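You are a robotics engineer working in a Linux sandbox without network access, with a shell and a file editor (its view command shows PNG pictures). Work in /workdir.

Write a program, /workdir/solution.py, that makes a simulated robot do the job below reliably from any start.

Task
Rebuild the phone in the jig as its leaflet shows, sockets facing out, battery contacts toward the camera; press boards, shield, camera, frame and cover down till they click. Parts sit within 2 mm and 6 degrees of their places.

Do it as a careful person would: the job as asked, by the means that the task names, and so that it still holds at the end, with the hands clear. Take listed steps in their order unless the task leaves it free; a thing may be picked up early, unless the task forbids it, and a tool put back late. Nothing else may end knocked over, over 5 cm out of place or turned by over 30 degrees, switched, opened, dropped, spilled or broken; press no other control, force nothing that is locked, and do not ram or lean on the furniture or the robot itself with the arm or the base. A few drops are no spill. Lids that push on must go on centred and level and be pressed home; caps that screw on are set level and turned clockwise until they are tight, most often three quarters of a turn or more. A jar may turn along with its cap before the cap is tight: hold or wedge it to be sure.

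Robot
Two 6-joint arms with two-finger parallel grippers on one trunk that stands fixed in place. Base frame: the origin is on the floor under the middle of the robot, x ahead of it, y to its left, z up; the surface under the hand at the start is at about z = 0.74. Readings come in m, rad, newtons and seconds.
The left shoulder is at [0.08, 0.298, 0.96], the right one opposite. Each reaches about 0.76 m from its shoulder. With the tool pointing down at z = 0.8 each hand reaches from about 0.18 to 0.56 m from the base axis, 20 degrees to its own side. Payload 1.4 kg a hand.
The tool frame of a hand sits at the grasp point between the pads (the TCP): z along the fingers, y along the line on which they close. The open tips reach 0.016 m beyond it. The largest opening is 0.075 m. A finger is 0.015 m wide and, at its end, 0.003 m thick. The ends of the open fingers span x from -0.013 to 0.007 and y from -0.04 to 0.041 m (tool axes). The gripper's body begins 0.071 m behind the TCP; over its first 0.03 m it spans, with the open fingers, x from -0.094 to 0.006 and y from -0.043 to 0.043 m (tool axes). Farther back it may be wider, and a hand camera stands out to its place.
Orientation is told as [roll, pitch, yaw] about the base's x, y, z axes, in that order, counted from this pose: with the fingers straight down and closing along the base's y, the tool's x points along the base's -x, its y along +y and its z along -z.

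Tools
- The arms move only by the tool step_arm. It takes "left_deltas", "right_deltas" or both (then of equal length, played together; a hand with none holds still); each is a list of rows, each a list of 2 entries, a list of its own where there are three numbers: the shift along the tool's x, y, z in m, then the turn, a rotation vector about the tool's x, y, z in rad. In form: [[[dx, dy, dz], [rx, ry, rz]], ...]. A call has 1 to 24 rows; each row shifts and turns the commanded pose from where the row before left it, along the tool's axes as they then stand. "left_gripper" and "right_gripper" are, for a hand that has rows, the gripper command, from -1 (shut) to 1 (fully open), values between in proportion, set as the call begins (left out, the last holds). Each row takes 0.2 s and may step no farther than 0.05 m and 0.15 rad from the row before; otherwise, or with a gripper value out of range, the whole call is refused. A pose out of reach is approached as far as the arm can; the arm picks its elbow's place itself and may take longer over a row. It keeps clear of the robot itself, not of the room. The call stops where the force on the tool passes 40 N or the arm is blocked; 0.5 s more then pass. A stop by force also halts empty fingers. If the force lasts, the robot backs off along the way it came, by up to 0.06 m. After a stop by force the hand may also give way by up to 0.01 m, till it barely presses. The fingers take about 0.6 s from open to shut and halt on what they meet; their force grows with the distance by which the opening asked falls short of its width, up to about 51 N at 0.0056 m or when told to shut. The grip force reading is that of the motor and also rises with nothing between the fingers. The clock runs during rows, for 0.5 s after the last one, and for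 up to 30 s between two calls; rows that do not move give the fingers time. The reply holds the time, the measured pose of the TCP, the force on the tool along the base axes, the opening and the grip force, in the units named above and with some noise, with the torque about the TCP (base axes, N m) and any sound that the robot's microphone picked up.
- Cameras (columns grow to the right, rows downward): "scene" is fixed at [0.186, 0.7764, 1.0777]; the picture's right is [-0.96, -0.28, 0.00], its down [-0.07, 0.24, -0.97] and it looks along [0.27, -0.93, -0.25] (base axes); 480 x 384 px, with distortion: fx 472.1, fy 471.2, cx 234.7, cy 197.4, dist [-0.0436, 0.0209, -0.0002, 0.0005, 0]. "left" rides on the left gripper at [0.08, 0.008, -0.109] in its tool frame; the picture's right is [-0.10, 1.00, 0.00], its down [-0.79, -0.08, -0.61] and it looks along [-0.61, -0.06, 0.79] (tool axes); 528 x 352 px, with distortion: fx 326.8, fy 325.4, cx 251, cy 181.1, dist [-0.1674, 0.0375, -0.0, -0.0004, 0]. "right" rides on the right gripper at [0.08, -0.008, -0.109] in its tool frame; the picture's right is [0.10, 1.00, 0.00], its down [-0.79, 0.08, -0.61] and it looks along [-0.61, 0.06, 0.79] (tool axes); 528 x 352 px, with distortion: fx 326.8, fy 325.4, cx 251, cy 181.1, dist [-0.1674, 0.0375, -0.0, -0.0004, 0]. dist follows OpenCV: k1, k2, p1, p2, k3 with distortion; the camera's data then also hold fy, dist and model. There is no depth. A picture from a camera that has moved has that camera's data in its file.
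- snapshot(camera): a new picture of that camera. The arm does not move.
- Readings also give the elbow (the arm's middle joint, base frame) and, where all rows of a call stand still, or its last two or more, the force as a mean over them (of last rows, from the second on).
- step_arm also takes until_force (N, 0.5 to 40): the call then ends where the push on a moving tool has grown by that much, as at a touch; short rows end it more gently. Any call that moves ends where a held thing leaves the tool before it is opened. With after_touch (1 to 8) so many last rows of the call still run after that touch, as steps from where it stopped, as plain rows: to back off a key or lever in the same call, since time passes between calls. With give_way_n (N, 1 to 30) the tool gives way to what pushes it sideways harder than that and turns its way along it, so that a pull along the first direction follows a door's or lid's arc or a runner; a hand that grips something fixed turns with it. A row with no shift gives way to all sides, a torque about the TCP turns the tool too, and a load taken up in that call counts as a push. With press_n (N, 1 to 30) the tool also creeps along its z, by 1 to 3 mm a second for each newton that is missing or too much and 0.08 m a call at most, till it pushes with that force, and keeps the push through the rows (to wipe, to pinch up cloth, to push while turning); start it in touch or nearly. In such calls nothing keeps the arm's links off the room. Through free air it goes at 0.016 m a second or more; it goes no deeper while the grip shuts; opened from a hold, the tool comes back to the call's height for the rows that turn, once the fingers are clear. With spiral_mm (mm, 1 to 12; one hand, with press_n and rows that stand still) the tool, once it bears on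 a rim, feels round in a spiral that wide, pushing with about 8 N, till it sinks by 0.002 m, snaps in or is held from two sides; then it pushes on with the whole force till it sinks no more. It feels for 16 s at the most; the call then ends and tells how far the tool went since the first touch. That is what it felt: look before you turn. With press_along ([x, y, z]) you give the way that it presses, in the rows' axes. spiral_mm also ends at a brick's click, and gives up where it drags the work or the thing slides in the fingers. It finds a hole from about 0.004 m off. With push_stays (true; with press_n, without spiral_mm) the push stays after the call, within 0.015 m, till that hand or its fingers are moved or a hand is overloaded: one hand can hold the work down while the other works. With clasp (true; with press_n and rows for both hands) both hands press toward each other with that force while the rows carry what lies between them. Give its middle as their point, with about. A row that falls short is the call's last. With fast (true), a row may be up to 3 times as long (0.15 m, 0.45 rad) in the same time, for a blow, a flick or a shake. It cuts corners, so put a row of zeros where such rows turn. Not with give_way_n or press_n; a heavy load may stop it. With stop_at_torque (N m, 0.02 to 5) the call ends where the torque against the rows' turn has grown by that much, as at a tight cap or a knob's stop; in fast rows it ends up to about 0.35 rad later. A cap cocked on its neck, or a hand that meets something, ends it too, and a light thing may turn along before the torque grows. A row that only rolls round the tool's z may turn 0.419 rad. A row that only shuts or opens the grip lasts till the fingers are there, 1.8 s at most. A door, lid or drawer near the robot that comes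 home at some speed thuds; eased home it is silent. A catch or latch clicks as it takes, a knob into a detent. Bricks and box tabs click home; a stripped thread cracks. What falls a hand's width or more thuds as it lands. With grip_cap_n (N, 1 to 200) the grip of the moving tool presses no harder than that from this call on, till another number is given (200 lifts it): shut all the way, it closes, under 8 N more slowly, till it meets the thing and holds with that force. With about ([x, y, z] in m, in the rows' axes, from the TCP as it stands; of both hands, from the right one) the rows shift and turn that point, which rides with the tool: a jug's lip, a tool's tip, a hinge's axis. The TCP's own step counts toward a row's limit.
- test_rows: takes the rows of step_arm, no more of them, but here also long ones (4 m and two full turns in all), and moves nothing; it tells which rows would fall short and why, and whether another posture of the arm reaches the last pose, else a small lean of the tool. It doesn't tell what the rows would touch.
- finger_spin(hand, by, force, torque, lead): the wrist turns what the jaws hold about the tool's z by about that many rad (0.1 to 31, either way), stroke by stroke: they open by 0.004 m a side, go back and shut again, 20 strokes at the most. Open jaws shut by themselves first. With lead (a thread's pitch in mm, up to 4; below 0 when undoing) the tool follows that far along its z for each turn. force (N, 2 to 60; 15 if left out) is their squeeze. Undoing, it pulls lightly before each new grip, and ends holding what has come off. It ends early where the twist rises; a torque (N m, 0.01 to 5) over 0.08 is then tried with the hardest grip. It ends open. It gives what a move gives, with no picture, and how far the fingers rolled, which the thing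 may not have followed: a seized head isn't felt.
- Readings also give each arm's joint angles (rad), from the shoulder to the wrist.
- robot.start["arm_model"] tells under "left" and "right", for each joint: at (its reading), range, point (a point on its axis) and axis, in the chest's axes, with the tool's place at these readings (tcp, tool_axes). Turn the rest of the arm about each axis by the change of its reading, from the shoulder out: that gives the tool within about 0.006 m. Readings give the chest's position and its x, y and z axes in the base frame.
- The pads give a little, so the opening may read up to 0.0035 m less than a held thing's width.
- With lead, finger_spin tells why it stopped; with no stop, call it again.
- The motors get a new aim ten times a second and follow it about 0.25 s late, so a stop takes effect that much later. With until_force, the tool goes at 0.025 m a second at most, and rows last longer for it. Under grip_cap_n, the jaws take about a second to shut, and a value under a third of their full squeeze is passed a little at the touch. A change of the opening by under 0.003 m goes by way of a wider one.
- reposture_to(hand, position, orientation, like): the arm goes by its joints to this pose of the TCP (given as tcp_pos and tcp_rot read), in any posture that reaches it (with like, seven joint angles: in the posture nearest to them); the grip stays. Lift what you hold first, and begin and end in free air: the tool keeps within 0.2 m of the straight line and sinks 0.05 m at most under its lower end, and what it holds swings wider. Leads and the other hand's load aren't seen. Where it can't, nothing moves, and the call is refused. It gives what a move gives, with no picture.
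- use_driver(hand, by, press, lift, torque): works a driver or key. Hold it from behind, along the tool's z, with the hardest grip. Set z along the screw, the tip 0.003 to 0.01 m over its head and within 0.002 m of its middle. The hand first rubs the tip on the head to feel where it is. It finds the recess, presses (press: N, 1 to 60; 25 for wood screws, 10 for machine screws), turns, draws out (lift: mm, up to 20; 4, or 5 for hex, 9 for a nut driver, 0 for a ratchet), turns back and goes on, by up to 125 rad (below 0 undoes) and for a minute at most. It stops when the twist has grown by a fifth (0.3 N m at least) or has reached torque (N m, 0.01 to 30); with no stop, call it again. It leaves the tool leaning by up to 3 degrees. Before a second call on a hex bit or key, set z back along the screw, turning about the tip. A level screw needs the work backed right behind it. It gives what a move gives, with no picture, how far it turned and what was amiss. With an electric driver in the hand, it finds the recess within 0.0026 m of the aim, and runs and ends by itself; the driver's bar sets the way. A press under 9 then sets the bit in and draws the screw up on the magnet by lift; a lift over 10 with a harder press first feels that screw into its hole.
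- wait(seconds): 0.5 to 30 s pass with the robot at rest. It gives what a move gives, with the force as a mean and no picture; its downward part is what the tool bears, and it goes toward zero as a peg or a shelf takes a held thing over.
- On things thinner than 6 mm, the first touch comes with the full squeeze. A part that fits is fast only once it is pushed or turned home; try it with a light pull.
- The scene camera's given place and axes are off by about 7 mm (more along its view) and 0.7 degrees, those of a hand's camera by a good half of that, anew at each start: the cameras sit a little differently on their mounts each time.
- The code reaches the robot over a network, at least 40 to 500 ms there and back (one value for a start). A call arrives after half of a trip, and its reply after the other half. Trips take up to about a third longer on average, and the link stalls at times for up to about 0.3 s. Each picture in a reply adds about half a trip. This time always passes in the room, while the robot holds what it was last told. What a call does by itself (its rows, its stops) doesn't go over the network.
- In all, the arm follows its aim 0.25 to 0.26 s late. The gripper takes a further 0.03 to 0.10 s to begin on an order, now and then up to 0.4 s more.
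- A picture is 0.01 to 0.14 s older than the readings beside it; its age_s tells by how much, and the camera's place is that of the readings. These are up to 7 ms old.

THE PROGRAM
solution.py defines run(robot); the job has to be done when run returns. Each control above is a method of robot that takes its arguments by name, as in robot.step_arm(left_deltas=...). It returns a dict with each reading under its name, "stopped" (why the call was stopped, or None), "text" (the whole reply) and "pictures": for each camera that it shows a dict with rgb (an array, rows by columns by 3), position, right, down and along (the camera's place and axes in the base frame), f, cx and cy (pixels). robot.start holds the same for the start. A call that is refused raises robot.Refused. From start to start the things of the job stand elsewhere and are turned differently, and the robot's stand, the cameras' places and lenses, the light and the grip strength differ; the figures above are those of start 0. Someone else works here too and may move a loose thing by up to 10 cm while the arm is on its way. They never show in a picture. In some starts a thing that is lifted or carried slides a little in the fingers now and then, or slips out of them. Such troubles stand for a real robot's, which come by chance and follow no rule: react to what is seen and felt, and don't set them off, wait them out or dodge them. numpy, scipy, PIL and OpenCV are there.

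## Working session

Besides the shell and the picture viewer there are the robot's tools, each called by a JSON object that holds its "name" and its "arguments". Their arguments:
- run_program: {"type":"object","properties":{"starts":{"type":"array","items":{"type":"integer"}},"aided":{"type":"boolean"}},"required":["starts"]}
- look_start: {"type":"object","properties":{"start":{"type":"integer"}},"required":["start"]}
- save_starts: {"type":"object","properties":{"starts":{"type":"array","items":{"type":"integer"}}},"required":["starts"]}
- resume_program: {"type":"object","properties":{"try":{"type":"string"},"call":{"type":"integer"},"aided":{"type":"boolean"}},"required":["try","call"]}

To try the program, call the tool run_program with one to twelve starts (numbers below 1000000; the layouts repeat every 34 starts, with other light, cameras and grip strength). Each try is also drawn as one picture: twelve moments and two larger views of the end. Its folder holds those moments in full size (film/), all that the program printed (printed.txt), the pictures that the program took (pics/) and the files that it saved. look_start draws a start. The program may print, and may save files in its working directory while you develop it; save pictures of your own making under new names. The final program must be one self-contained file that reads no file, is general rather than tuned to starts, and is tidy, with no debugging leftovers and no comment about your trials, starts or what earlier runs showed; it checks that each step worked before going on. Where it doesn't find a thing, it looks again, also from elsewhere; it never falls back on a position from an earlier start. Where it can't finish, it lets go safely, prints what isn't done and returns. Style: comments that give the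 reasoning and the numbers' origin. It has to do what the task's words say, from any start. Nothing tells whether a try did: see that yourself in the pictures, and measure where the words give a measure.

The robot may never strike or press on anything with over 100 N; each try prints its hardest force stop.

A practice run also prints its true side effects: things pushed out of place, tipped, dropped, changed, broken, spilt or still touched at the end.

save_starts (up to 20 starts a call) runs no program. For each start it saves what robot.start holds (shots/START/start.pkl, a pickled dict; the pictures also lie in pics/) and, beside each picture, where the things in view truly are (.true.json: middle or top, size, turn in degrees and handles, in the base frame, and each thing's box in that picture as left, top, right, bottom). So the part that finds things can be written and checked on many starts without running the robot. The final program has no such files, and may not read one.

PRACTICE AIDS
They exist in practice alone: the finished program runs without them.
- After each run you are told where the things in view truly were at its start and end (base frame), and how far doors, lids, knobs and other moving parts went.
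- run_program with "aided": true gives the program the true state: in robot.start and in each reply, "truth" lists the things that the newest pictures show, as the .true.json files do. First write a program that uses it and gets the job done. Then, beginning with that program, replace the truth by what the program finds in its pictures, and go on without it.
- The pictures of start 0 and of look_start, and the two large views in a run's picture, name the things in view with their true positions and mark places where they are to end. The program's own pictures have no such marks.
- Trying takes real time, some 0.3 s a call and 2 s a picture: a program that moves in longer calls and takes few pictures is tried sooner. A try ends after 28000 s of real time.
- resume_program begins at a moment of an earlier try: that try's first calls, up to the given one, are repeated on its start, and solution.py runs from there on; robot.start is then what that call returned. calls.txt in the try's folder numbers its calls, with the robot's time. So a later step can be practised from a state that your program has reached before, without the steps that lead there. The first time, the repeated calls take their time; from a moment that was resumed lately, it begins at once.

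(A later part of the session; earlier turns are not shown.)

View /workdir/runs/079_start247/film.png

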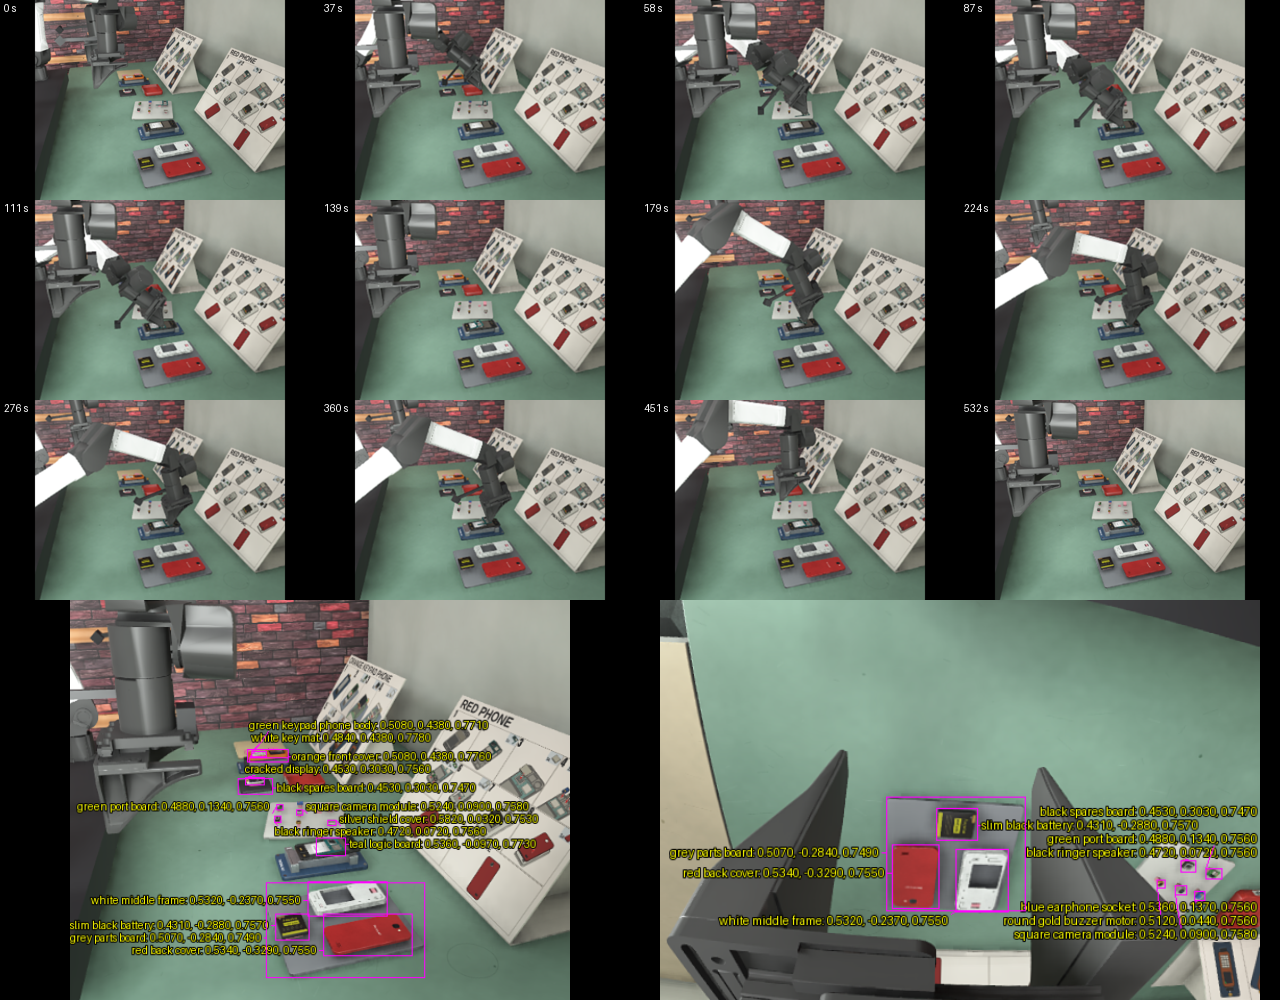

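```bash
cd /workdir; cat pv.py; ls runs/079_start247/pics | grep png | tr '\n' ' '; grep -n -i stop runs/079_start247/calls.txt | head; cat src/f_job.py
```

```text
"""pv.py run cols scale crop(x0,y0,x1,y1|-) n n n"""
import sys,glob,cv2,numpy as np
from mont import mont
run,cols,sc,crop=sys.argv[1:5]; ims=[]
for n in sys.argv[5:]:
    im=cv2.imread([f for f in glob.glob(f'runs/{run}/pics/{int(n):03d}_*.png')][0])[::-1,::-1]
    if crop!='-': x0,y0,x1,y1=map(int,crop.split(',')); im=im[y0:y1,x0:x1]
    ims.append((255*(im/255)**0.65).astype(np.uint8))
mont(ims,int(cols),'v/m.png',float(sc),sys.argv[5:])
000_left.png 000_right.png 000_scene.png 004_left.png 008_right.png 012_left.png 023_left.png 028_left.png 030_left.png 037_left.png 040_left.png 042_left.png 056_left.png 066_left.png 080_left.png 088_left.png 102_left.png 115_left.png 129_right.png 132_right.png 136_right.png 144_right.png 146_right.png 153_right.png 155_right.png 162_right.png 165_right.png 173_right.png 176_right.png 181_right.png 183_right.png 190_right.png 194_right.png 206_right.png 208_right.png 215_right.png 221_right.png 227_right.png 228_right.png 229_right.png 230_right.png 237_right.png 243_right.png 255_right.png 261_right.png 268_right.png 274_right.png 280_right.png 287_right.png 293_right.png 300_right.png 308_right.png 311_right.png 317_right.png 323_right.png 328_right.png 331_right.png 337_right.png 344_right.png 348_right.png 351_right.png 357_right.png 363_right.png 369_right.png 376_right.png 382_right.png 388_right.png 395_right.png 406_right.png 414_right.png 420_right.png 427_right.png 428_right.png 434_right.png 436_right.png 449_right.png 451_right.png 453_right.png 455_right.png 458_right.png 460_right.png 461_right.png 464_right.png 466_right.png 468_right.png 471_right.png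 473_right.png 474_right.png 476_right.png 479_right.png 481_right.png 483_right.png 
# ---------------------------------------------------------------------------------------------
# The job.

class Grasp:
    """Which arm takes a part, and how: the hand's pose in the part's axes."""

    SQUEEZE = 3.0       # mm by which the opening asked falls short of the part's width, at 9 N a mm

    def __init__(self, arm, part, heading, tilt):
        self.arm, self.part, self.heading = arm, part, heading
        self.width = part.widths[heading // 90 % 2]
        self.hand = pose(axes=tool_axes(90 + heading, tilt))
        self.tip = np.r_[part.hold, np.mean(part.tips)]
        if part.stacked and part.site.base.name == "jig":
            self.tip[2] += 0.7      # a finger may come down on the logic board's can
        if part.round:
            # It touches the pads along one upright line, and is squeezed out once the top of that leaves them.
            # So the pads' corner, 1.4 mm up the fingers, is put where that point lies equally far inside both of its edges.
            lean = np.radians(tilt)
            self.tip[1] = (part.height - self.tip[2] - 1.4 * np.cos(lean)) * np.tan(lean - np.pi / 4) + 1.4 * np.sin(lean)
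        self.hand[:3, 3] = self.tip - self.hand[:3, :3] @ TIP


def levelled(at):
    return pose(at[:3, 3], yaw=yaw_of(at))


def lying(part):
    """The pose at which a part is taken. The pads right a small one; a large one that leans on something is taken at its slant."""
    return part.pose if part.half.max() > 15 and lean_of(part.pose) > 3 else levelled(part.pose)


class Job:
    IN_JIG = spread((0.9, 0.9, 0.15), (0.2, 0.15, 0.6))     # the phone has 1.3 mm of play there
    BEYOND = 3.5        # mm by which a lid starts beyond the phone, where the round corners leave it room sideways
    FIRM = 3.5          # N upward at which something bears the hand; the joints' friction alone reads up to 2.5

    def __init__(self, robot):
        self.bench = Bench(robot)
        self.jig, self.chassis = self.bench.jig, self.bench.chassis
        self.buzzer = next(part for part in self.bench.parts if part.round)
        self.grasp = None       # the last one taken
        self.unseen = 0         # in how many pictures running the held part has not been made out
        self.popped = 0         # how many parts have popped out and not clicked in again
        self.tampings = 0       # how often the buzzer may still be levelled
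        self.askew = False      # whether the finished phone lies on the jig's corners

    # Places

    def seat(self, part):
        return self.chassis.pose @ part.seat

    def offset(self, part):
        """A part's pose from its seat."""
        return inverse(self.seat(part)) @ (self.grasp.arm.camera(self.jig)[0] @ part.pose if part.carried else part.pose)

    def miss(self, part, goal):
        """The twist (mm and degrees) that the part's lead lacks of a pose given from the seat."""
        return DEGREES * twist_between(self.offset(part) @ part.lead, goal @ part.lead)

    def tips_on(self, part):
        """Where the fingertips are on the held part."""
        return apply(inverse(part.pose) @ self.grasp.arm.fingers.pose, TIP)

    # Taking a part

    def plan(self, part, goals, site, headings):
        """The best grasp that reaches a part where it lies and at those goals, or None.

        An upright hand sees best and a bent elbow moves most finely. Past a tilt of 50 degrees
        the hand's camera would come down on the table.
        """
        options = []
        for arm, heading in itertools.product(self.bench.arms, headings):
            for tilt in range(20, 51, 5) if part.widths[heading // 90 % 2] else []:
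                grasp, elbow = Grasp(arm, part, heading, tilt), 1.0
                for at, where in [(lying(part), part.site)] + [(goal, site) for goal in goals]:
                    tool = arm.tool_for(at @ grasp.hand, where)
                    if lean_of(at @ grasp.hand @ pose(axes=DOWN)) > 52 or not arm.linkage.reaches(tool):
                        break
                    elbow = min(elbow, arm.linkage.solve(tool)[0][2])
                else:
                    options.append((tilt + abs(heading) / 10 + 40 * (1 - elbow) + 150 * max(0, 0.78 - elbow), grasp))
        return min(options, key=lambda option: option[0])[1] if options else None

    def fetch(self, part):
        """Takes a part so that it can go into the phone; failing that, lays it down for the other arm, or better turned."""
        seat = self.seat(part)
        headings = (0, -90, 90) if part.name == "battery" else (0,)
        goals = [seat, seat @ part.entry(0)]
        errand = [self.seat(self.buzzer)] if part.name == "earphone socket" else []
        grasp = self.plan(part, goals + errand, self.jig, headings) or self.plan(part, goals, self.jig, headings)
        if grasp:
            return self.pick(grasp)
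        for angle, (site, place) in itertools.product(sorted(range(-150, 151, 30), key=abs), self.resting_places(part)):
            goal = pose(place[:3, 3], yaw=yaw_of(seat) + angle)
            if angle and site is self.jig and part.half.max() > 15:
                continue
            grasp = self.plan(part, [goal], site, (0, -90, 90, 180))
            if grasp:
                self.pick(grasp)
                return self.set_down(part, goal @ grasp.hand, site, place)
        raise Trouble(f"the {part.name} is out of reach")

    def resting_places(self, part):
        """Where a part can be laid down, the best place first.

        Both arms reach the battery's bay while that is empty; the logic board lies across it. Else a
        large part has its posts, and a small one the free patch amid the white board.
        """
        board, large = next(board for board in self.bench.boards if part in board.layout), part.half.max() > 15
        places = [(board, board.base.pose @ (part.home if large else pose((10, 20, 5.6))))]
        if board is self.bench.boards[0] and not any(other.lid for other in self.bench.built):
            places.insert(0, (self.jig, self.chassis.pose @ pose((0, -16, 5.1) if large else (-4.4, -15.6, 3.1))))
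        return places

    def look_at(self, arm, part):
        """Looks at a part that is to be taken. If it is not where it was, it counts as lost."""
        site, fix = part.site, part.site.fix
        for _ in range(2):
            view = self.bench.look(arm, site)
            if view.trusted and view.support(part) + view.gain(part) > 0.3:
                return
        if not view.trusted:
            self.bench.resight(arm, site)
            part.misses += 1
            if site.fix is not fix or part.misses < 2:
                raise Trouble(f"the {site.base.name} was not where it was expected")
        self.lose(part)

    @staticmethod
    def lose(part):
        part.site.give_up(part)
        part.mistaken.append(part.pose)
        raise Trouble(f"the {part.name} is not where it was")

    def pick(self, grasp):
        bench, arm, part, site = self.bench, grasp.arm, grasp.part, grasp.part.site
        self.grasp, self.unseen, part.barred = grasp, 0, []
        bench.take_turn(arm)
        bench.acquaint(arm, site)
        # In the phone, and round the logic board's can, the fingers have only 2.5 mm a side.
        gap = grasp.width + (4 if site is self.jig and part.half.max() < 15 else 4.5 if part.hold[0] > 5 else 8)
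        low, high = part.tips
        wide = grasp.width > 30
        window = np.array([1, 3 if wide else 0.85 if part.round else 1.1 if part.half.max() < 8 else 1.6, 0.35 * (high - low), 1.5, 0.6 if wide else 1.2, 1.5])

        def target(height):
            return arm.tool_for(raised(lying(part) @ grasp.hand, height), site)

        def tips():
            return lying(part) @ pose(grasp.tip, yaw=grasp.heading)

        def astray():
            return apply(inverse(tips()) @ arm.hand(site), TIP) / window[:3]

        arm.travel(target(45), gap)
        self.look_at(arm, part)
        arm.shift(target(13))
        arm.creep(target(7), tips(), (1.5, 2, 2, 2, 2, 2))
        self.look_at(arm, part)
        for turns in range(4 if site is self.jig else 8):
            arm.creep(target(0), tips(), window)
            self.look_at(arm, part)
            # In the phone a neighbour may keep the fingers from going lower.
            if (np.abs(astray()) < [1.6, 1.3, 2.2 if turns and site is self.jig else 1.3]).all():
                break
        else:
            raise Trouble(f"the fingers do not come to rest at the {part.name}")
        arm.grip(grasp.width - grasp.SQUEEZE)
        # Closing may slide the part; in the phone, or at a slant, it may also tip it.
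        part.spread = spread((1, 1, 0.5), (4, 4, 3)) if site is self.jig or lean_of(part.pose) > 3 else spread((1, 1, 0.12), (1, 1, 2))
        bench.look(arm, site)
        part.misses = 0 if self.holds() else part.misses + 1
        if part.misses or np.abs(astray()[:2]).max() > 2.5 or not -3 < astray()[2] < 2 + (site is self.jig):
            # From down here the camera cannot tell how far it has been pushed, so the next try starts from above.
            arm.grip(gap)
            part.spread = part.spread + spread((2, 2, 0.1), (1, 1, 4))
            if part.misses > 1:
                self.lose(part)
            raise Trouble(f"no good hold of the {part.name}")
        site.give_up(part)
        part.sprung = False
        part.pose, part.former, part.carried, arm.held = inverse(arm.camera(site)[0]) @ part.pose, None, True, part
        if part.half.max() < 15:
            self.square(part)
        part.spread = part.spread + spread(0.15, 0.7)
        arm.lift()

    def square(self, part):
        """The pads leave a part no other place than midway between them and square to them; small silver ones are seen less surely."""
        grasp = self.grasp
        tips, fixed = pose(grasp.tip, yaw=grasp.heading), np.array([1, 0, 0, 0, 0, not part.round])
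        slid = to_twist(inverse(part.pose @ tips) @ grasp.arm.fingers.pose @ inverse(grasp.hand) @ tips)
        free = adjoint(tips) @ np.diag(1 - fixed) @ adjoint(inverse(tips))
        part.pose, part.spread = part.pose @ tips @ from_twist(slid * fixed) @ inverse(tips), free @ part.spread @ free.T

    def holds(self):
        """On a part the pads give by about a third of the squeeze; on nothing the jaws come to the opening asked."""
        return -0.7 * Grasp.SQUEEZE < self.grasp.arm.gap - self.grasp.width < 1.5

    def let_go(self, part, site):
        """Ends the push first, as fingertips that bear on a board may drag it out of its catches when they open."""
        arm = self.grasp.arm
        part.pose, arm.held = arm.camera(site)[0] @ part.pose, None
        part.spread = spread((1, 1, 0.7), (4, 4, 3))
        site.receive(part)
        arm.relax()
        arm.loosen()
        arm.lift()

    def set_down(self, part, hand, site, place):
        """Lays the held part down at that place, with the hand turned as in that pose."""
        arm, bench = self.grasp.arm, self.bench

        def target(height):
            at = hand @ inverse(arm.fingers.pose) @ part.pose
            lowest = min(apply(at, part.corners)[:, 2].min(), apply(hand, TIP)[2])
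            return arm.tool_for(pose([*(place[:2, 3] - at[:2, 3]), place[2, 3] - lowest + height]) @ hand, site)

        bench.acquaint(arm, site)
        arm.travel(target(45))
        bench.look(arm, site)
        arm.shift(target(13))
        for height in (6, 0.5):
            arm.creep(target(height), place, (1.5, 1.5, 1, 2, 2, 2))
            bench.look(arm, site)
        self.let_go(part, site)
        part.pose = pose([*part.pose[:2, 3], place[2, 3]], yaw=yaw_of(part.pose))
        part.spread = spread((2, 2, 0.1), (0.5, 0.5, 5))

    def lay_aside(self, part):
        """It is laid as it is to go into the phone, but a long part rather as its posts stand."""
        arm, options = self.grasp.arm, []
        for site, place in self.resting_places(part):
            turns = [pose(place[:3, 3], yaw=yaw_of(self.seat(part))), place]
            options += [(at @ self.grasp.hand, site, place) for at in (turns[::-1] if part.half.max() > 25 else turns)]
        self.set_down(part, *max(options, key=lambda option: arm.linkage.reaches(arm.tool_for(*option[:2]))))

    # Putting it in

    def jolt(self):
        """When touched, the phone may shift in the jig; it is never far from its middle."""
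        if self.grasp.part.name == "frame":
            return      # the little that the frame leaves in view of the chassis would only mislead
        chassis, base = self.chassis, self.jig.base.pose
        chassis.pose = base @ from_twist(0.85 * to_twist(inverse(base) @ chassis.pose))
        chassis.spread = 0.72 * chassis.spread + 0.28 * self.IN_JIG

    def look_in(self, arm):
        part = arm.held
        if arm.pushing:
            self.jolt()
        if arm.pushing and part:
            # What is pushed on may swivel between the pads.
            part.spread = part.spread + self.bench.slide(arm, spread(0, (1.5, 0, 0)))
        view = self.bench.look(arm, self.jig)
        if part and not self.holds():
            raise Trouble(f"the {part.name} has left the fingers")
        self.unseen = self.unseen + 1 if part and view.support(part) < 0.25 else 0

    def clicked(self, part):
< truncated lines 273-398 >
...    return False
            # Once in touch it is not steered any more, as rubbing would tip the other part.
            self.steer(arm, part, np.eye(4), 8, low=0.8)
            for force in (1.5, 3, 4.5, 6):
                if arm.force[2] < self.FIRM + 1:
                    self.push(arm, (0, 0), force)
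            arm.lift()
            return True
        finally:
            part.seat, part.rim = seat, rim

    def level_buzzer(self, arm, part):
        """The buzzer's ring is tapered, and holds it at whatever slant the opening fingers leave it: up to 8 degrees."""
        buzzer = self.buzzer
        while self.tampings and buzzer in self.bench.built and self.tamp(arm, part, buzzer):
            self.review(buzzer)
            self.tampings = self.tampings - 1 if lean_of(self.offset(buzzer)) > 3 else 0

    def insert(self, part):
        arm = self.grasp.arm
        if part.name == "earphone socket":
            self.level_buzzer(arm, part)
            if self.buzzer not in self.bench.built:
                return self.lay_aside(part)
        # The shield is so low that the fingers reach its underside. Opening on the logic board, they would pop
        # both. So it is let go just over its fence, gently lest the pads flick it, and is pressed afterwards.
        if not self.hover(arm, part, part.rim + 1.1 if part.stacked else None):
            return self.lay_aside(part)
        if part.stacked:
            arm.ease(2)
        else:
            (self.hook_on if part.lid else self.rub_in)(arm, part)
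            # It is pressed while the fingers still keep it from turning.
            for force in (1.5, 3, 5):
                if part.press and part.name != "frame" and not self.clicked(part):
                    self.push(arm, (0, 0), force)
        self.let_go(part, self.jig)
        self.check(arm, part)

    # Checking and mending

    def inspect(self, arm, part):
        """Measures a part in the phone from two sides; from one alone, farther and higher look alike. Gives whether it is there."""
        self.jolt()
        self.jolt()
        part.pose, part.spread = self.seat(part), spread((1, 1, 0.7), (4, 4, 3))
        point, views = self.seat(part)[:3, 3], []
        inward = -35 if arm.side == "left" else 35
        surely = self.clicked(part) or part.sprung
        for distance, heading in ((150, 0), (150, inward), (200, inward / 2), (200, -inward / 2)):
            if len(views) < 2 and self.bench.overlook(arm, point, distance + part.half[1], heading):
                view = self.bench.look(arm, self.jig)
                if view.support(self.jig.base, self.chassis) > 0.42 and (surely or view.support(part) + view.gain(part) > 0.3):
                    views.append(view)
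        if self.clicked(part) and not self.popped and not part.stacked:
            return True
        if not surely and (not views or np.mean([view.gain(part) for view in views]) < 0.025):
            return False

        # With one side on the rim a part's top is off by only 2 or 3 px, so each way of lying is tried by itself.
        seat = inverse(self.chassis.pose) @ self.seat(part)
        rocks = part.round      # the buzzer does, about its middle, by 0.115 rad, till its edge meets the floor
        merit, at, at_spread = self.bench.weigh(part, views, seat, spread((0.5, 0.5, 0.15), (1, 1, 2)))
        fits = [(merit + 3, at, at_spread)]       # the best of eight wrong guesses gains up to 3 by chance
        if not rocks or np.linalg.norm(self.offset(part)[:3, 3]) > 1:
            fits.append(self.bench.weigh(part, views, inverse(self.chassis.pose) @ part.pose, spread(0.3, 1)))
        for angle in np.radians(range(0, 360, 45)):
            way = np.array([np.cos(angle), np.sin(angle), 0])
            slope = 0.115 if rocks else part.rim / (2 * np.hypot(*(way[:2] * part.half)))
            guess = seat @ pose((way + [0, 0, part.rim / 2]) * (not rocks), turn(slope * np.cross(way, [0, 0, 1])))
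            fits.append(self.bench.weigh(part, views, guess, spread((0.4, 0.4, 0.2), 0.7) if rocks else spread((0.7, 0.7, 0.2), (2, 2, 5))))
            if part.half.max() < 15:
                # An opening pad may flick a small part some 3 mm aside. The wider spread alone gains up to 4.
                merit, *fit = self.bench.weigh(part, views, seat @ pose(3.2 * way + 0.7 * part.rim * UP), spread((1, 1, 0.5), 5))
                fits.append((merit - 4, *fit))
        _, at, part.spread = max(fits, key=lambda fit: fit[0])
        part.pose = self.chassis.pose @ at
        return True

    def check(self, arm, part):
        if not self.inspect(arm, part):
            self.jig.give_up(part)
            raise Trouble(f"the {part.name} is not in its place")

    def review(self, part):
        """Measures a part anew that is built in. If it has been shifted, it is missing again."""
        if part in self.bench.built:
            self.bench.single_out(part)
            self.check(self.grasp.arm, part)
            if self.done(part):
                self.accept(part)

    def within(self, part, shift, height):
        """The task allows 2 mm and 6 degrees; a quarter of that is left for the error of measuring."""
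        miss = DEGREES * to_twist(self.offset(part))
        lean = min(4, np.degrees(1.2 / part.half.max()) + 0.5) * height
        turned = abs(miss[5])
        if part.round:      # the buzzer is levelled afterwards
            lean, turned = 9 * height, 0
        return np.hypot(*miss[:2]) < shift + part.lid and miss[2] < height and np.hypot(*miss[3:5]) < lean and turned < 4.5 * height

    def touch(self, part, spot):
        """Sets the shut fingertips on a spot of a part in the phone, rather those of the arm that is there already. Gives the arm."""
        point = apply(self.chassis.pose @ self.bench.built[part] if part in self.bench.built else part.pose, spot)
        options = itertools.product(range(20, 51, 5), self.bench.arms)
        for tilt, arm in sorted(options, key=lambda option: option[0] + 16 * (option[1] is not self.grasp.arm)):
            hand = pose(axes=tool_axes(90 + yaw_of(self.chassis.pose), tilt))
            hand[:3, 3] = point - hand[:3, :3] @ TIP
            if arm.linkage.reaches(pose([15, 0, 0]) @ arm.tool_for(hand, self.jig)):
                break
        else:
            raise Trouble(f"the {part.name} is out of reach")
        self.bench.take_turn(arm)
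        self.bench.acquaint(arm, self.jig)
        arm.travel(arm.tool_for(raised(hand, 45), self.jig), 0)
        self.look_in(arm)
        arm.shift(arm.tool_for(raised(hand, 13), self.jig))
        for height, window in ((6, 1.5), (2.5, 1), (0.6, 1)):
            arm.creep(arm.tool_for(raised(hand, height), self.jig), pose(point), (window, window, window, 3, 3, 3))
            if height > 1:
                self.look_in(arm)
        return arm

    def nudge(self, part):
        """Rubs a part toward its seat with the fingertips, and presses it down; a loose one on its higher side."""
        away = self.offset(part)
        higher = 0.45 * part.half * away[2, :2] / max(np.linalg.norm(away[2, :2]), 0.05)
        arm = self.touch(part, part.press or (*higher, part.height))
        way = -(away[:2, 3] - part.height * away[:2, 2])
        way /= max(np.linalg.norm(way), 0.5)
        # From 8 N on, a push on the shield levers the logic board out of its catches. Only the lids take more.
        steps = [(0, 2.5), (1.5, 2.5), (2.5, 3), (3, 3.5), (0, 4.5)] + [(0, 6)] * bool(part.press) + [(0, 9), (0, 12)] * part.lid
        for sideways, force in steps:
            if not self.clicked(part):
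                self.push(arm, sideways * way, force)
        arm.lift()
        self.check(arm, part)

    def settle(self, cover):
        """The jig's corners are only 1.4 mm high, so the phone may have been dragged up on them. Rubbed toward the middle, it drops in."""
        for turns in range(4):
            away = inverse(self.jig.base.pose @ cover.seat) @ cover.pose
            end = max((np.add(cover.press, [0, y, 0]) for y in (-35, 35)), key=lambda end: np.linalg.norm(apply(away, end) - end))
            way = (end - apply(away, end))[:2]
            self.askew = np.linalg.norm(way) > 2.7       # its play in the jig allows 1.9 mm
            if not self.askew or turns == 3:
                return
            print("The phone lies askew in the jig.")
            arm = self.touch(cover, end)
            for sideways, force in ((0, 2.5), (1.5, 2.5), (2.5, 3), (3.5, 3.5), (4.5, 4.5), (0, 4.5)):
                self.push(arm, sideways * way / np.linalg.norm(way), force)
            arm.lift()
            self.check(arm, cover)

    def refasten(self):
        """After a pop, measures the parts with catches. One that has sprung up is to be put in anew.

        If all seem to be in their places, or a lid hides them, those that can be reached are pressed till as many have clicked again.
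        """
        tops = {part: part.seat[2, 3] + part.height for part in self.bench.parts if part in self.bench.built or part.site is self.jig}
        lids = [top for part, top in tops.items() if part.lid]
        fastened = [part for part, top in tops.items() if part.press and part in self.bench.built and top >= max(lids, default=0)]
        for part in fastened:
            if self.popped and not lids:
                self.bench.single_out(part)
                self.inspect(self.grasp.arm, part)
                if not self.within(part, 1.5, 0.8):
                    return self.unfasten(part)
                self.bench.build_in(part)
        for part in fastened:
            if self.popped:
                print(f"Something has popped; pressing the {part.name} again.")
                arm = self.touch(part, part.press)
                for force in (2.5, 4, 5.5):
                    self.clicked(part)
                    if self.popped:
                        self.push(arm, (0, 0), force)
                arm.lift()
                self.clicked(part)

    def unfasten(self, part):
        print(f"The {part.name} has popped out.")
        part.clicked, part.sprung, self.popped = False, True, max(0, self.popped - 1)

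    def recover(self, part):
        """Gets the hands clear after a step has failed. A part that has left the fingers counts as lost."""
        for arm in self.bench.arms:
            if arm.held and not self.holds():
                part.pose, part.carried, arm.held = arm.camera(self.jig)[0] @ part.pose, False, None
            if arm.held and self.clicked(part):
                self.let_go(part, self.jig)
            elif arm.tool[2, 3] < CRUISE - 20:
                if not arm.held and self.grasp and self.holds():
                    arm.loosen()
                arm.lift()

    def done(self, part):
        """A part clicks only in its place, so a click counts for more than a measurement, if it is surely its own and no pop has followed."""
        if part.press:
            return self.clicked(part) and (self.within(part, 2 if part.stacked else 3, 2.5) or not (self.popped or part.stacked))
        return self.within(part, 1.5, 1)

    def accept(self, part):
        if part.name == "frame":
            self.chassis.pose = levelled(part.pose) @ inverse(part.seat)
        miss = DEGREES * to_twist(self.offset(part))
        angle = np.linalg.norm(miss[3:5] if part.round else miss[3:])
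        measure = f"lies {np.linalg.norm(miss[:3]):.1f} mm and {angle:.1f} degrees off its place"
        print(f"The {part.name} {'has clicked in' if part.clicked else measure}.")
        self.bench.build_in(part)

    def install(self, part):
        """Works on a part till it is seen in its place, and has clicked if it is to."""
        nudges, failed = 0, False
        if part.round:
            self.tampings = 2
        for _ in range(24):
            try:
                if failed:
                    failed = False
                    self.recover(part)
                elif part in self.bench.built:
                    return self.refasten()
                elif part.carried:
                    nudges = 0
                    self.insert(part)
                elif part is not self.missing()[0]:
                    return
                elif part.site is None:
                    if not (self.bench.search(part) or self.bench.search(part)):
                        break
                elif part.site is not self.jig:
                    self.fetch(part)
                elif self.done(part):
                    if part.name == "cover":
                        self.settle(part)
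                    self.accept(part)
                    if part.name == "camera":       # the fingers open to within 1 mm of the buzzer
                        self.review(self.buzzer)
                elif part.clicked:
                    self.unfasten(part)
                elif self.within(part, 1.7 if part.stacked else 3, 3.5) and nudges <= bool(part.press):
                    nudges += 1
                    if part.lid:
                        self.refasten()
                    self.nudge(part)
                elif part.press and self.within(part, 1.2, 0.7):
                    # A click between two calls is not heard. Unlatched, it would stand about 1 mm high; pulled, it would lift the phone.
                    print(f"The {part.name} is down and has been pressed twice, so it must have clicked before.")
                    part.clicked, self.popped = True, self.popped + part.sprung
                else:
                    self.fetch(part)
            except Trouble as trouble:
                print(trouble)
                failed = True
        raise Trouble(f"the {part.name} does not get into its place")

    def missing(self):
        return [part for part in self.bench.parts if part not in self.bench.built]

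    def rebuild(self):
        """Always takes up the first part that is missing, as one may also pop or be knocked out again."""
        for _ in range(2 * len(self.bench.parts)):
            if self.missing():
                self.install(self.missing()[0])

    def withdraw(self):
        """Lays down what is still held, and takes both hands away. A move that is stopped is tried again."""
        for arm, _ in itertools.product(self.bench.arms, range(3)):
            try:
                if arm.held and self.holds():
                    self.lay_aside(arm.held)
                self.bench.park(arm)
            except Trouble as trouble:
                print(trouble)


def run(robot):
    job = Job(robot)
    try:
        job.bench.survey()
        job.rebuild()
    except Trouble as trouble:
        print(trouble)
    job.withdraw()
    if job.missing():
        print("Not in the phone: " + ", ".join(part.name for part in job.missing()))
    elif job.popped:
        print("A part has popped and has not clicked in again.")
    elif job.askew:
        print("The phone is rebuilt, but has not dropped back into the jig.")
    else:
        print("The phone is rebuilt.")
```

```bash
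cd /workdir; cat src/e_bench.py
```

```text
# ---------------------------------------------------------------------------------------------
# The bench: what stands where.

REACH = (250, 775, -525, 525)       # the stretch of the table in which the arms can work


class Part(Thing):
    """A part of the phone, and how it is handled.

    home:   where it lies on its board
    seat:   where it belongs, on the chassis
    hold:   x and y of the middle of what the fingers take it by
    widths: its width there along x and along y; None where the fingers have no room
    tips:   the least and the most height of the fingertips over its underside
    rim:    the height, over its seat, of the wall that it goes into or over
    press:  where it is pressed till it clicks; None if it only lies in its pocket
    """

    def __init__(self, name, solids, home, seat, widths, tips, rim, hold=(0, 0), press=None):
        super().__init__(name, solids)
        self.home, self.seat, self.widths, self.tips = home, pose(seat), widths, tips
        self.rim, self.hold, self.press = rim, hold, press
        self.half = np.abs(self.corners[:, :2]).max(0)
        # A lid is hooked over the phone's far end and then shut, so it is steered by its far edge; the others by their middle.
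        self.lid = bool(self.half[1] > 50)
        self.lead = pose([0, self.half[1] * self.lid, 0])
        self.round = name == "buzzer"
        # The shield goes on the logic board, so a click under it may be that one's. With a wall on its fence, it cannot be rubbed home.
        self.stacked = name == "shield"
        self.alike = {"buzzer": 1, "camera": 90, "shield": 180, "speaker": 180}.get(name, 360)     # degrees after which it looks the same
        self.site, self.clicked = None, False
        self.sprung = False     # whether it is thought to have popped; that lifts it by only about 1 mm
        self.misses = 0         # how many times running it has not been taken from where it was seen
        self.mistaken = []      # places where something else was taken for it
        self.former = None      # its pose in the hand before it was last seen to slide
        self.barred = []        # how far along y from its seat it has seemed to be when it stayed on the rim, in this hold

    @property
    def aim(self):
        """The y from its seat at which it is set down: the nearest that is not within the bevels' 1 mm of a barred one."""
        return min(np.arange(-3, 3.1, 0.5), key=lambda y: abs(y + 0.1) + 10 * any(abs(y - other) < 1.1 for other in self.barred))

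    def entry(self, height, beyond=0.0):
        """Its pose on the way in, from its seat. A lid may lie beyond that, and has its near end up by 0.1 rad."""
        return pose([0, beyond if self.lid else self.aim, height]) @ self.lead @ pose(axes=turn([-0.1 * self.lid, 0, 0])) @ inverse(self.lead)


class Site:
    """The jig or a board, standing level on the mat, with the things that go with it."""

    def __init__(self, base, foot, layout):
        self.base, self.foot, self.layout = base, foot, layout
        self.parts = list(layout)
        self.fix = None

    @property
    def things(self):
        return [self.base] + self.parts

    def receive(self, part):
        part.site, part.carried = self, False
        self.parts.append(part)

    def give_up(self, part):
        part.site = None
        self.parts.remove(part)


def make_parts():
    """In the leaflet's order. Where that is free, the buzzer comes first, as its fingers would brush the camera.

    The camera is taken near its front, where the round buzzer leaves a finger 1 mm more room.
    """
    return [
        Part("logic board", logic_shape(), pose((-46, 39.5, 14.15)), (0.05, 8.8, 4.95), (15.8, 13.9), (0.4, 1.8), 0.3, (13, 14.85), (9.5, 14.85, 3.1)),
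        Part("shield", shield_shape(), pose((34, 56, 12)), (-11, 23.6, 5.45), (20.3, 16.3), (-0.7, 0.7), 1.9, press=(0, 0, 2.65)),
        Part("buzzer", buzzer_shape(), pose((40, -14, 13.9)), (17.15, 46.7, 3.6), (10.7, 10.7), (0.3, 1.9), 1.3),
        Part("camera", camera_shape(), pose((-8, -14, 13.95)), (0.05, 46.1, 3.2), (11.8, 11.8), (2, 3.5), 1.7, (0, -2), (0, 0, 7.1)),
        Part("earphone socket", earphone_shape(), pose((-56, -14, 14)), (-17.55, 46.45, 3.1), (8.8, 13.8), (1.3, 3), 1.8),
        Part("port board", port_shape(), pose((-42, -60, 14.05)), (-10.45, -47.95, 3.5), (8.6, 12), (1, 2.5), 1.5, (0.5, 0), (0.5, 0, 3.95)),
        Part("speaker", speaker_shape(), pose((22, -60, 13.9)), (14.05, -48, 3.2), (16.8, 12.1), (1.3, 3), 1.9),
        Part("frame", frame_shape(), pose((-46, 27, 11.25)), (0.1, -0.1, 2.2), (59.1, None), (-1.2, 2), 2.6, (0, -28), (0, 14, 7.7)),
        Part("battery", battery_shape(), pose((0, -76, 13.85), yaw=90), (-4.4, -15.7, 3.5), (39.4, 45.6), (2.3, 3.9), 6.4),
        Part("cover", cover_shape(), pose((46, 25, 11.8)), (0.1, -0.1, 6.25), (58.8, None), (0.6, 2.6), 3.6, (0, -28), (0, 0, 4.85)),
    ]


class Bench:
    AT_REST = spread((0.7, 0.7, 0.05), (0.1, 0.1, 1.5))     # a part on its post, or the chassis in the jig
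    WANDER = spread((0.15, 0.15, 0.01), (0.02, 0.02, 0.2))  # added for each picture, as their errors are alike
    NUDGED = spread((4, 4, 0.5), (1, 1, 8))
    SLID = spread((0.2, 1, 2.5), (8, 0.5, 0.5))     # x is the line on which the fingers close
    WANDER_IN_HAND = spread(0.08, 0.05)

    def __init__(self, robot):
        self.sounds = []
        self.arms = [Arm(robot, side, self.sounds) for side in ("left", "right")]
        self.built = {}         # the parts in the phone, with their poses on the chassis
        self.parts = make_parts()
        self.chassis = Thing("chassis", chassis_shape())
        self.jig = Site(Thing("jig", jig_shape()), TABLE + 24, {self.chassis: np.eye(4)})
        self.boards = [Site(Thing("white board", white_board_shape()), TABLE, {part: part.home for part in self.parts[:7]}),
                       Site(Thing("grey board", grey_board_shape()), TABLE, {part: part.home for part in self.parts[7:]})]
        self.sites = [self.jig] + self.boards
        for site in self.sites:
            for thing in site.parts:
                thing.site = site

    def build_in(self, part):
        """A part that has clicked sits within 0.3 mm of its seat, which is closer than it can be measured."""
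        self.jig.give_up(part)
        offset = to_twist(inverse(self.chassis.pose @ part.seat) @ part.pose)
        self.built[part] = part.seat @ from_twist(offset * (0 if part.clicked else 0.7))
        self.rebuild()

    def single_out(self, part):
        part.pose = self.chassis.pose @ self.built.pop(part)
        self.jig.receive(part)
        self.rebuild()

    def rebuild(self):
        """What is in the phone moves with the chassis, so it is seen as one thing with it."""
        self.chassis.reshape(chassis_shape() + [solid.placed(at) for part, at in self.built.items() for solid in part.solids])

    def park(self, arm):
        side = 1 if arm.side == "left" else -1
        tool = pose([230, 340 * side, 1000], tool_axes(0, 0))
        if np.linalg.norm(arm.tool[:3, 3] - tool[:3, 3]) > 60:
            arm.travel(tool)

    def take_turn(self, arm):
        for other in self.arms:
            if other is not arm:
                self.park(other)

    def overlook(self, arm, point, distance=270, heading=0, least_tilt=0):
        """Takes the camera to where it has that point in the part of its picture that the fingers leave free."""
        self.take_turn(arm)
        ray = np.array([0, -0.25, 1]) / np.hypot(0.25, 1)
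        for tilt in range(least_tilt, 46, 5):
            tool = pose(axes=tool_axes(heading, tilt))
            camera = tool @ arm.mount
            sight = camera[:3, :3] @ ray
            tool[:3, 3] = point - camera[:3, 3] - sight * max(distance, (point[2] - camera[2, 3] - CRUISE) / sight[2])
            if arm.linkage.reaches(tool):
                arm.travel(tool, None if arm.held else 75)
                return True
        return False

    def seek(self, arm, site, picture):
        """Looks for a site all over a picture; gives the view that fits, or None."""
        camera = picture.pose
        hiding = [thing for thing in (arm.fingers, arm.held) if thing]
        known = site.fix is not None
        offsets = {thing: inverse(site.base.pose) @ thing.pose if known else site.layout[thing] for thing in site.parts}
        offsets[site.base] = np.eye(4)
        solids = [solid.placed(offsets[thing]) for thing in site.things for solid in thing.solids]

        def matches(limits, yaws, count):
            plan = Plan(picture, camera, [(thing, thing.pose) for thing in hiding], limits, TABLE + 12, 3.5)
            return plan.matches(solids, site.foot, yaws, 175, count=count)

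        places = matches(REACH, range(0, 360, 10), 4)
        if known:
            places += matches(span(150, 150, *site.base.pose[:2, 3]), yaw_of(site.base.pose) + np.array([-8, 0, 8]), 1)
        best = None
        for at in places:
            copies = [copy.copy(thing) for thing in site.things]
            for thing, twin in zip(site.things, copies):
                twin.pose, twin.spread = at @ offsets[thing], self.AT_REST * (thing is not site.base)
            # The match has fixed the direction to the site. Its distance and slant are as poor as the readings.
            ray, camera_spread = at[:3, 3] - camera[:3, 3], spread(4, (2.5, 2.5, 4))
            camera_spread[:3, :3] += 0.04 ** 2 * np.outer(ray, ray)
            view = best_view(picture, camera, at[:3, 3], camera_spread, copies, hiding, restarts=2)
            if best is None or view.merit > best.merit:
                best = view
        # Wrong matches come to a merit of about 0, an emptied board to 50. A first fix is to rest on more than that.
        if best is None or best.merit < (35 if known else 100) or best.support(*best.traced) < (0.5 if known else 0.55):
            return None
        return best

    def sight(self, arm, site, picture):
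        """Finds a site anew, and fixes its pose if it had none or has been moved."""
        view = self.seek(arm, site, picture)
        if view is None:
            return False
        seen_from = inverse(view.poses[0]) @ view.camera
        if site.fix is not None:
            camera, camera_spread = arm.camera(site, 1)
            miss = twist_between(camera @ inverse(arm.mount), site.base.pose @ seen_from @ inverse(arm.mount))
            if miss @ np.linalg.solve(camera_spread + spread(2, 0.5), miss) > 30:
                site.fix = None
        if site.fix is None:
            site.fix, site.base.pose = object(), view.poses[0]
            believed = arm.camera(site, 1)[0] @ inverse(seen_from)
            site.base.pose = pose([*believed[:2, 3], site.foot], yaw=yaw_of(believed))
        for thing, twin, at in zip(site.parts, view.traced[1:], view.poses[1:]):
            thing.pose, thing.spread = site.base.pose @ inverse(view.poses[0]) @ at, self.AT_REST
        true_tool = site.base.pose @ seen_from @ inverse(arm.mount)
        arm.error.learn(arm.joints, site, twist_between(arm.tool, true_tool), spread(1.5, 0.4))
        return True

    def survey(self):
        """Sweeps the mat within reach, each arm its own half, till the jig and both boards are found."""
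        left, right = self.arms
        for arm, x, y in [(left, 520, 150), (right, 540, -150), (left, 580, 0), (right, 520, -300), (left, 500, 300),
                          (right, 620, 30), (left, 420, 100), (right, 420, -100), (left, 650, 200), (right, 650, -200)]:
            if all(site.fix for site in self.sites):
                return
            if self.overlook(arm, np.array([x, y, TABLE]), 360):
                picture = arm.picture()
                for site in self.sites:
                    if site.fix is None:
                        self.sight(arm, site, picture)
        missing = [site.base.name for site in self.sites if site.fix is None]
        if missing:
            raise Trouble("not found: " + ", ".join(missing))

    def acquaint(self, arm, site):
        """An arm that has not seen a site yet is off by too much for the edges alone."""
        if not any(sample["fix"] is site.fix for sample in arm.error.samples):
            self.resight(arm, site)

    def resight(self, arm, site):
        for distance, heading in ((290, 0), (380, 0), (320, 30), (320, -30)):
            if self.overlook(arm, site.base.pose[:3, 3], distance, heading) and self.sight(arm, site, arm.picture()):
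                return
        raise Trouble(f"the {site.base.name} is not to be seen")

    @staticmethod
    def slide(arm, at_tips):
        """Carries a spread from the fingertips, with x across them and z upright, to the held part."""
        hand = inverse(arm.held.pose) @ arm.fingers.pose
        carry = adjoint(pose(apply(hand, TIP), yaw=np.degrees(np.arctan2(hand[1, 1], hand[0, 1]))))
        return carry @ at_tips @ carry.T

    def look(self, arm, site):
        """Takes a picture and brings the camera's pose and those of the things in it up to date."""
        picture = arm.picture()
        carried = [thing for thing in (arm.fingers, arm.held) if thing]
        for thing in site.parts:
            thing.spread = thing.spread + self.WANDER
        for thing in carried:
            thing.spread = thing.spread + self.WANDER_IN_HAND
        camera, camera_spread = arm.camera(site, 1)
        unsure = np.trace(camera_spread[:3, :3]) > 3 ** 2
        view = best_view(picture, camera, arm.tool[:3, 3], 2 * camera_spread, site.things + carried, good=0.55, restarts=8 * unsure)
        held = arm.held
        # An edge behind a held part can feign a slide, so its former pose is heard again in each picture.
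        if held and held.former is not None and view.anew(held, held.former, held.spread).merit > view.merit_of(held):
            held.pose, held.former = held.former, None
            view = View(picture, camera, arm.tool[:3, 3], 2 * camera_spread, view.traced, guess=view.unknowns)
        for index, part in enumerate(view.traced):
            if isinstance(part, Part) and view.sought[index] > 10 and (part.carried or view.support(part) < 0.3):
                wider = part.spread + (self.slide(arm, self.SLID) if part.carried else self.NUDGED)
                second = view.anew(part, part.pose, wider, 2)
                # If the part has not moved, the wider spread alone gains up to about 2 and 0.04 for each point.
                if second.merit > view.merit_of(part) + 2.5 + 0.05 * second.sought[0] and second.support(*second.traced) > 0.4:
                    guess = view.unknowns.copy()
                    part.former, part.spread, guess[1 + index] = part.pose, wider, second.unknowns[1]
                    view = View(picture, camera, arm.tool[:3, 3], 2 * camera_spread, view.traced, guess=guess)
        # A right fit finds 0.35 to 0.8 of the edges, a wrong one up to 0.45. Less will do if it is close to what was expected.
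        view.trusted = view.support(*site.things) > (0.48 if unsure else 0.3 if np.sum(view.unknowns[0] ** 2) < 6 else 0.42)
        if view.trusted:
            arm.error.learn(arm.joints, site, twist_between(arm.tool, view.camera @ inverse(arm.mount)), 0.5 * view.spread_of(),
                            arm.pushing)
            carried += site.parts
        for thing in carried:
            if view.support(thing) > 0.3:
                thing.pose, thing.spread = view.pose_of(thing), view.spread_of(thing)
        return view

    def weigh(self, part, views, guess, guess_spread):
        """Fits a part in the phone to several views, from a guess of its pose on the chassis. Gives merit, pose and spread."""
        merit = 0
        for view in views:
            chassis = view.pose_of(self.chassis)
            fit = view.anew(part, chassis @ guess, guess_spread)
            merit, guess, guess_spread = merit + fit.merit, inverse(chassis) @ fit.poses[0], fit.spread_of(*fit.traced) + self.WANDER
        return merit, guess, guess_spread

    def nearest_site(self, point):
        return min(self.sites, key=lambda site: np.linalg.norm(site.base.pose[:2, 3] - point[:2]))

    def spot(self, arm, part, view, target):
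        """Seeks a part round a point, lying on whatever is there. Gives its pose, or None."""
        picture, camera, last = view.picture, view.camera, part.pose
        others = [thing for site in self.sites for thing in site.things if thing is not part]
        placed = [(thing, inverse(camera) @ thing.pose) for thing in others]
        hiding = [(arm.fingers, arm.fingers.pose)] + [(thing, at) for thing, at in placed if isinstance(thing, Part)]
        plan = Plan(picture, camera, hiding, span(105, 105, *target[:2]), TABLE + 6 + part.height, max(0.7, part.half.max() / 16))
        # Metal may look darker than it is, which comes to the same as a brighter ground.
        grounds = MAT_COLOUR, (165, 165, 162), (250, 250, 245), (70, 72, 75)
        guesses = [board.base.pose @ part.home for board in self.boards if part in board.layout]
        for at in (at for ground in grounds for at in plan.matches(part.solids, TABLE + 6, range(0, 360, 15), 70, ground, 5)):
            # It rests on the highest thing that lies behind it in the picture, or else on the mat.
            points = apply(inverse(camera) @ at, part.corners[::3] * [0.6, 0.6, 0] + [*(0.4 * np.array(part.hold)), 0])
            behind = apply(camera, points * (cast(points[:, :2] / points[:, 2:], placed)[0] / points[:, 2])[:, None])
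            foot = max(TABLE, np.percentile(behind[:, 2], 85))
            ray = raised(at, part.height)[:3, 3] - camera[:3, 3]
            top = camera[:3, 3] + ray * (foot + part.height - camera[2, 3]) / ray[2]
            guesses += [pose([*top[:2], foot], yaw=yaw) for yaw in (yaw_of(at), yaw_of(last))]

        fits = []
        for at in guesses:
            # Of the turns that look alike, the one nearest to its last is the likeliest.
            twin = copy.copy(part)
            twin.pose = pose(at[:3, 3], yaw=yaw_of(at) + part.alike * np.round((yaw_of(last) - yaw_of(at)) / part.alike))
            twin.spread = spread((2, 2, 1.5), (4, 4, 8))
            fit = View(picture, camera, at[:3, 3], spread(0, 0), [twin], others + [arm.fingers])
            apart = np.linalg.norm([at[:2, 3] - place[:2, 3] for place in [last] + part.mistaken], axis=1)
            doubt = apart[0] / 30 + 8 * np.sum(apart[1:] < 6)
            if fit.support(twin) > 0.3 and fit.merit > doubt - 4:
                doubt += 60 * (0.05 - np.clip(fit.gain(twin), -0.2, 0.2))
                twin.pose, twin.spread = fit.poses[0], fit.spread_of(twin)
                fits.append((fit.merit - doubt, doubt, twin))

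        # Edges that the known things explain as well speak for nothing, so what counts is the whole picture's gain.
        def merit(things):
            return View(picture, camera, target, spread(0, 0), others + things, [arm.fingers]).merit

        bare = merit([])
        gains = [(merit([twin]) - bare - doubt, twin.pose) for _, doubt, twin in sorted(fits, key=lambda fit: -fit[0])[:8]]
        gain, at = max(gains, key=lambda pair: pair[0], default=(0, None))
        return at if gain > 8 else None      # parts come to 15 or more, odd things on the mat to 7

    def glance(self, part, target, heading, least_tilt):
        """Seeks a part round a point, with the nearer arm if that reaches. Gives its pose as seen from the nearest site, or None."""
        site = self.nearest_site(target)
        for arm in sorted(self.arms, key=lambda arm: np.linalg.norm(arm.linkage.points[0] - target)):
            self.acquaint(arm, site)
            if self.overlook(arm, target, 170 + part.half.max(), heading, least_tilt):
                return self.spot(arm, part, self.look(arm, site), target)
        return None

    def search(self, part):
        """Looks for a part round the place where it was last, from ever farther around. Gives whether it is found."""
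        around = [(0, 0, 0), (0, 0, 30), (0, 0, -30), (-80, 0, 0), (0, 100, 0), (0, -100, 0), (80, 0, 0),
                  (-90, 130, 0), (-90, -130, 0), (70, 170, 0), (70, -170, 0), (-180, 0, 0), (0, 0, 15)]
        for x, y, heading in around:
            target = np.r_[part.pose[:2, 3] + [x, y], TABLE + 6]
            at, site = self.glance(part, target, heading, 0 if x or y else 20), self.nearest_site(target)
            if at is None:
                continue
            part.pose, nearest = at, self.nearest_site(at[:3, 3])
            # Each site has been fixed with an error of its own, so a pose holds only for the site that it was seen from.
            if nearest is not site:
                at = self.glance(part, at[:3, 3], heading, 0)
                if at is not None:
                    part.pose, site = at, nearest
            part.spread = spread((1.5, 1.5, 1), (2, 2, 8))
            site.receive(part)
            return True
        return False
```

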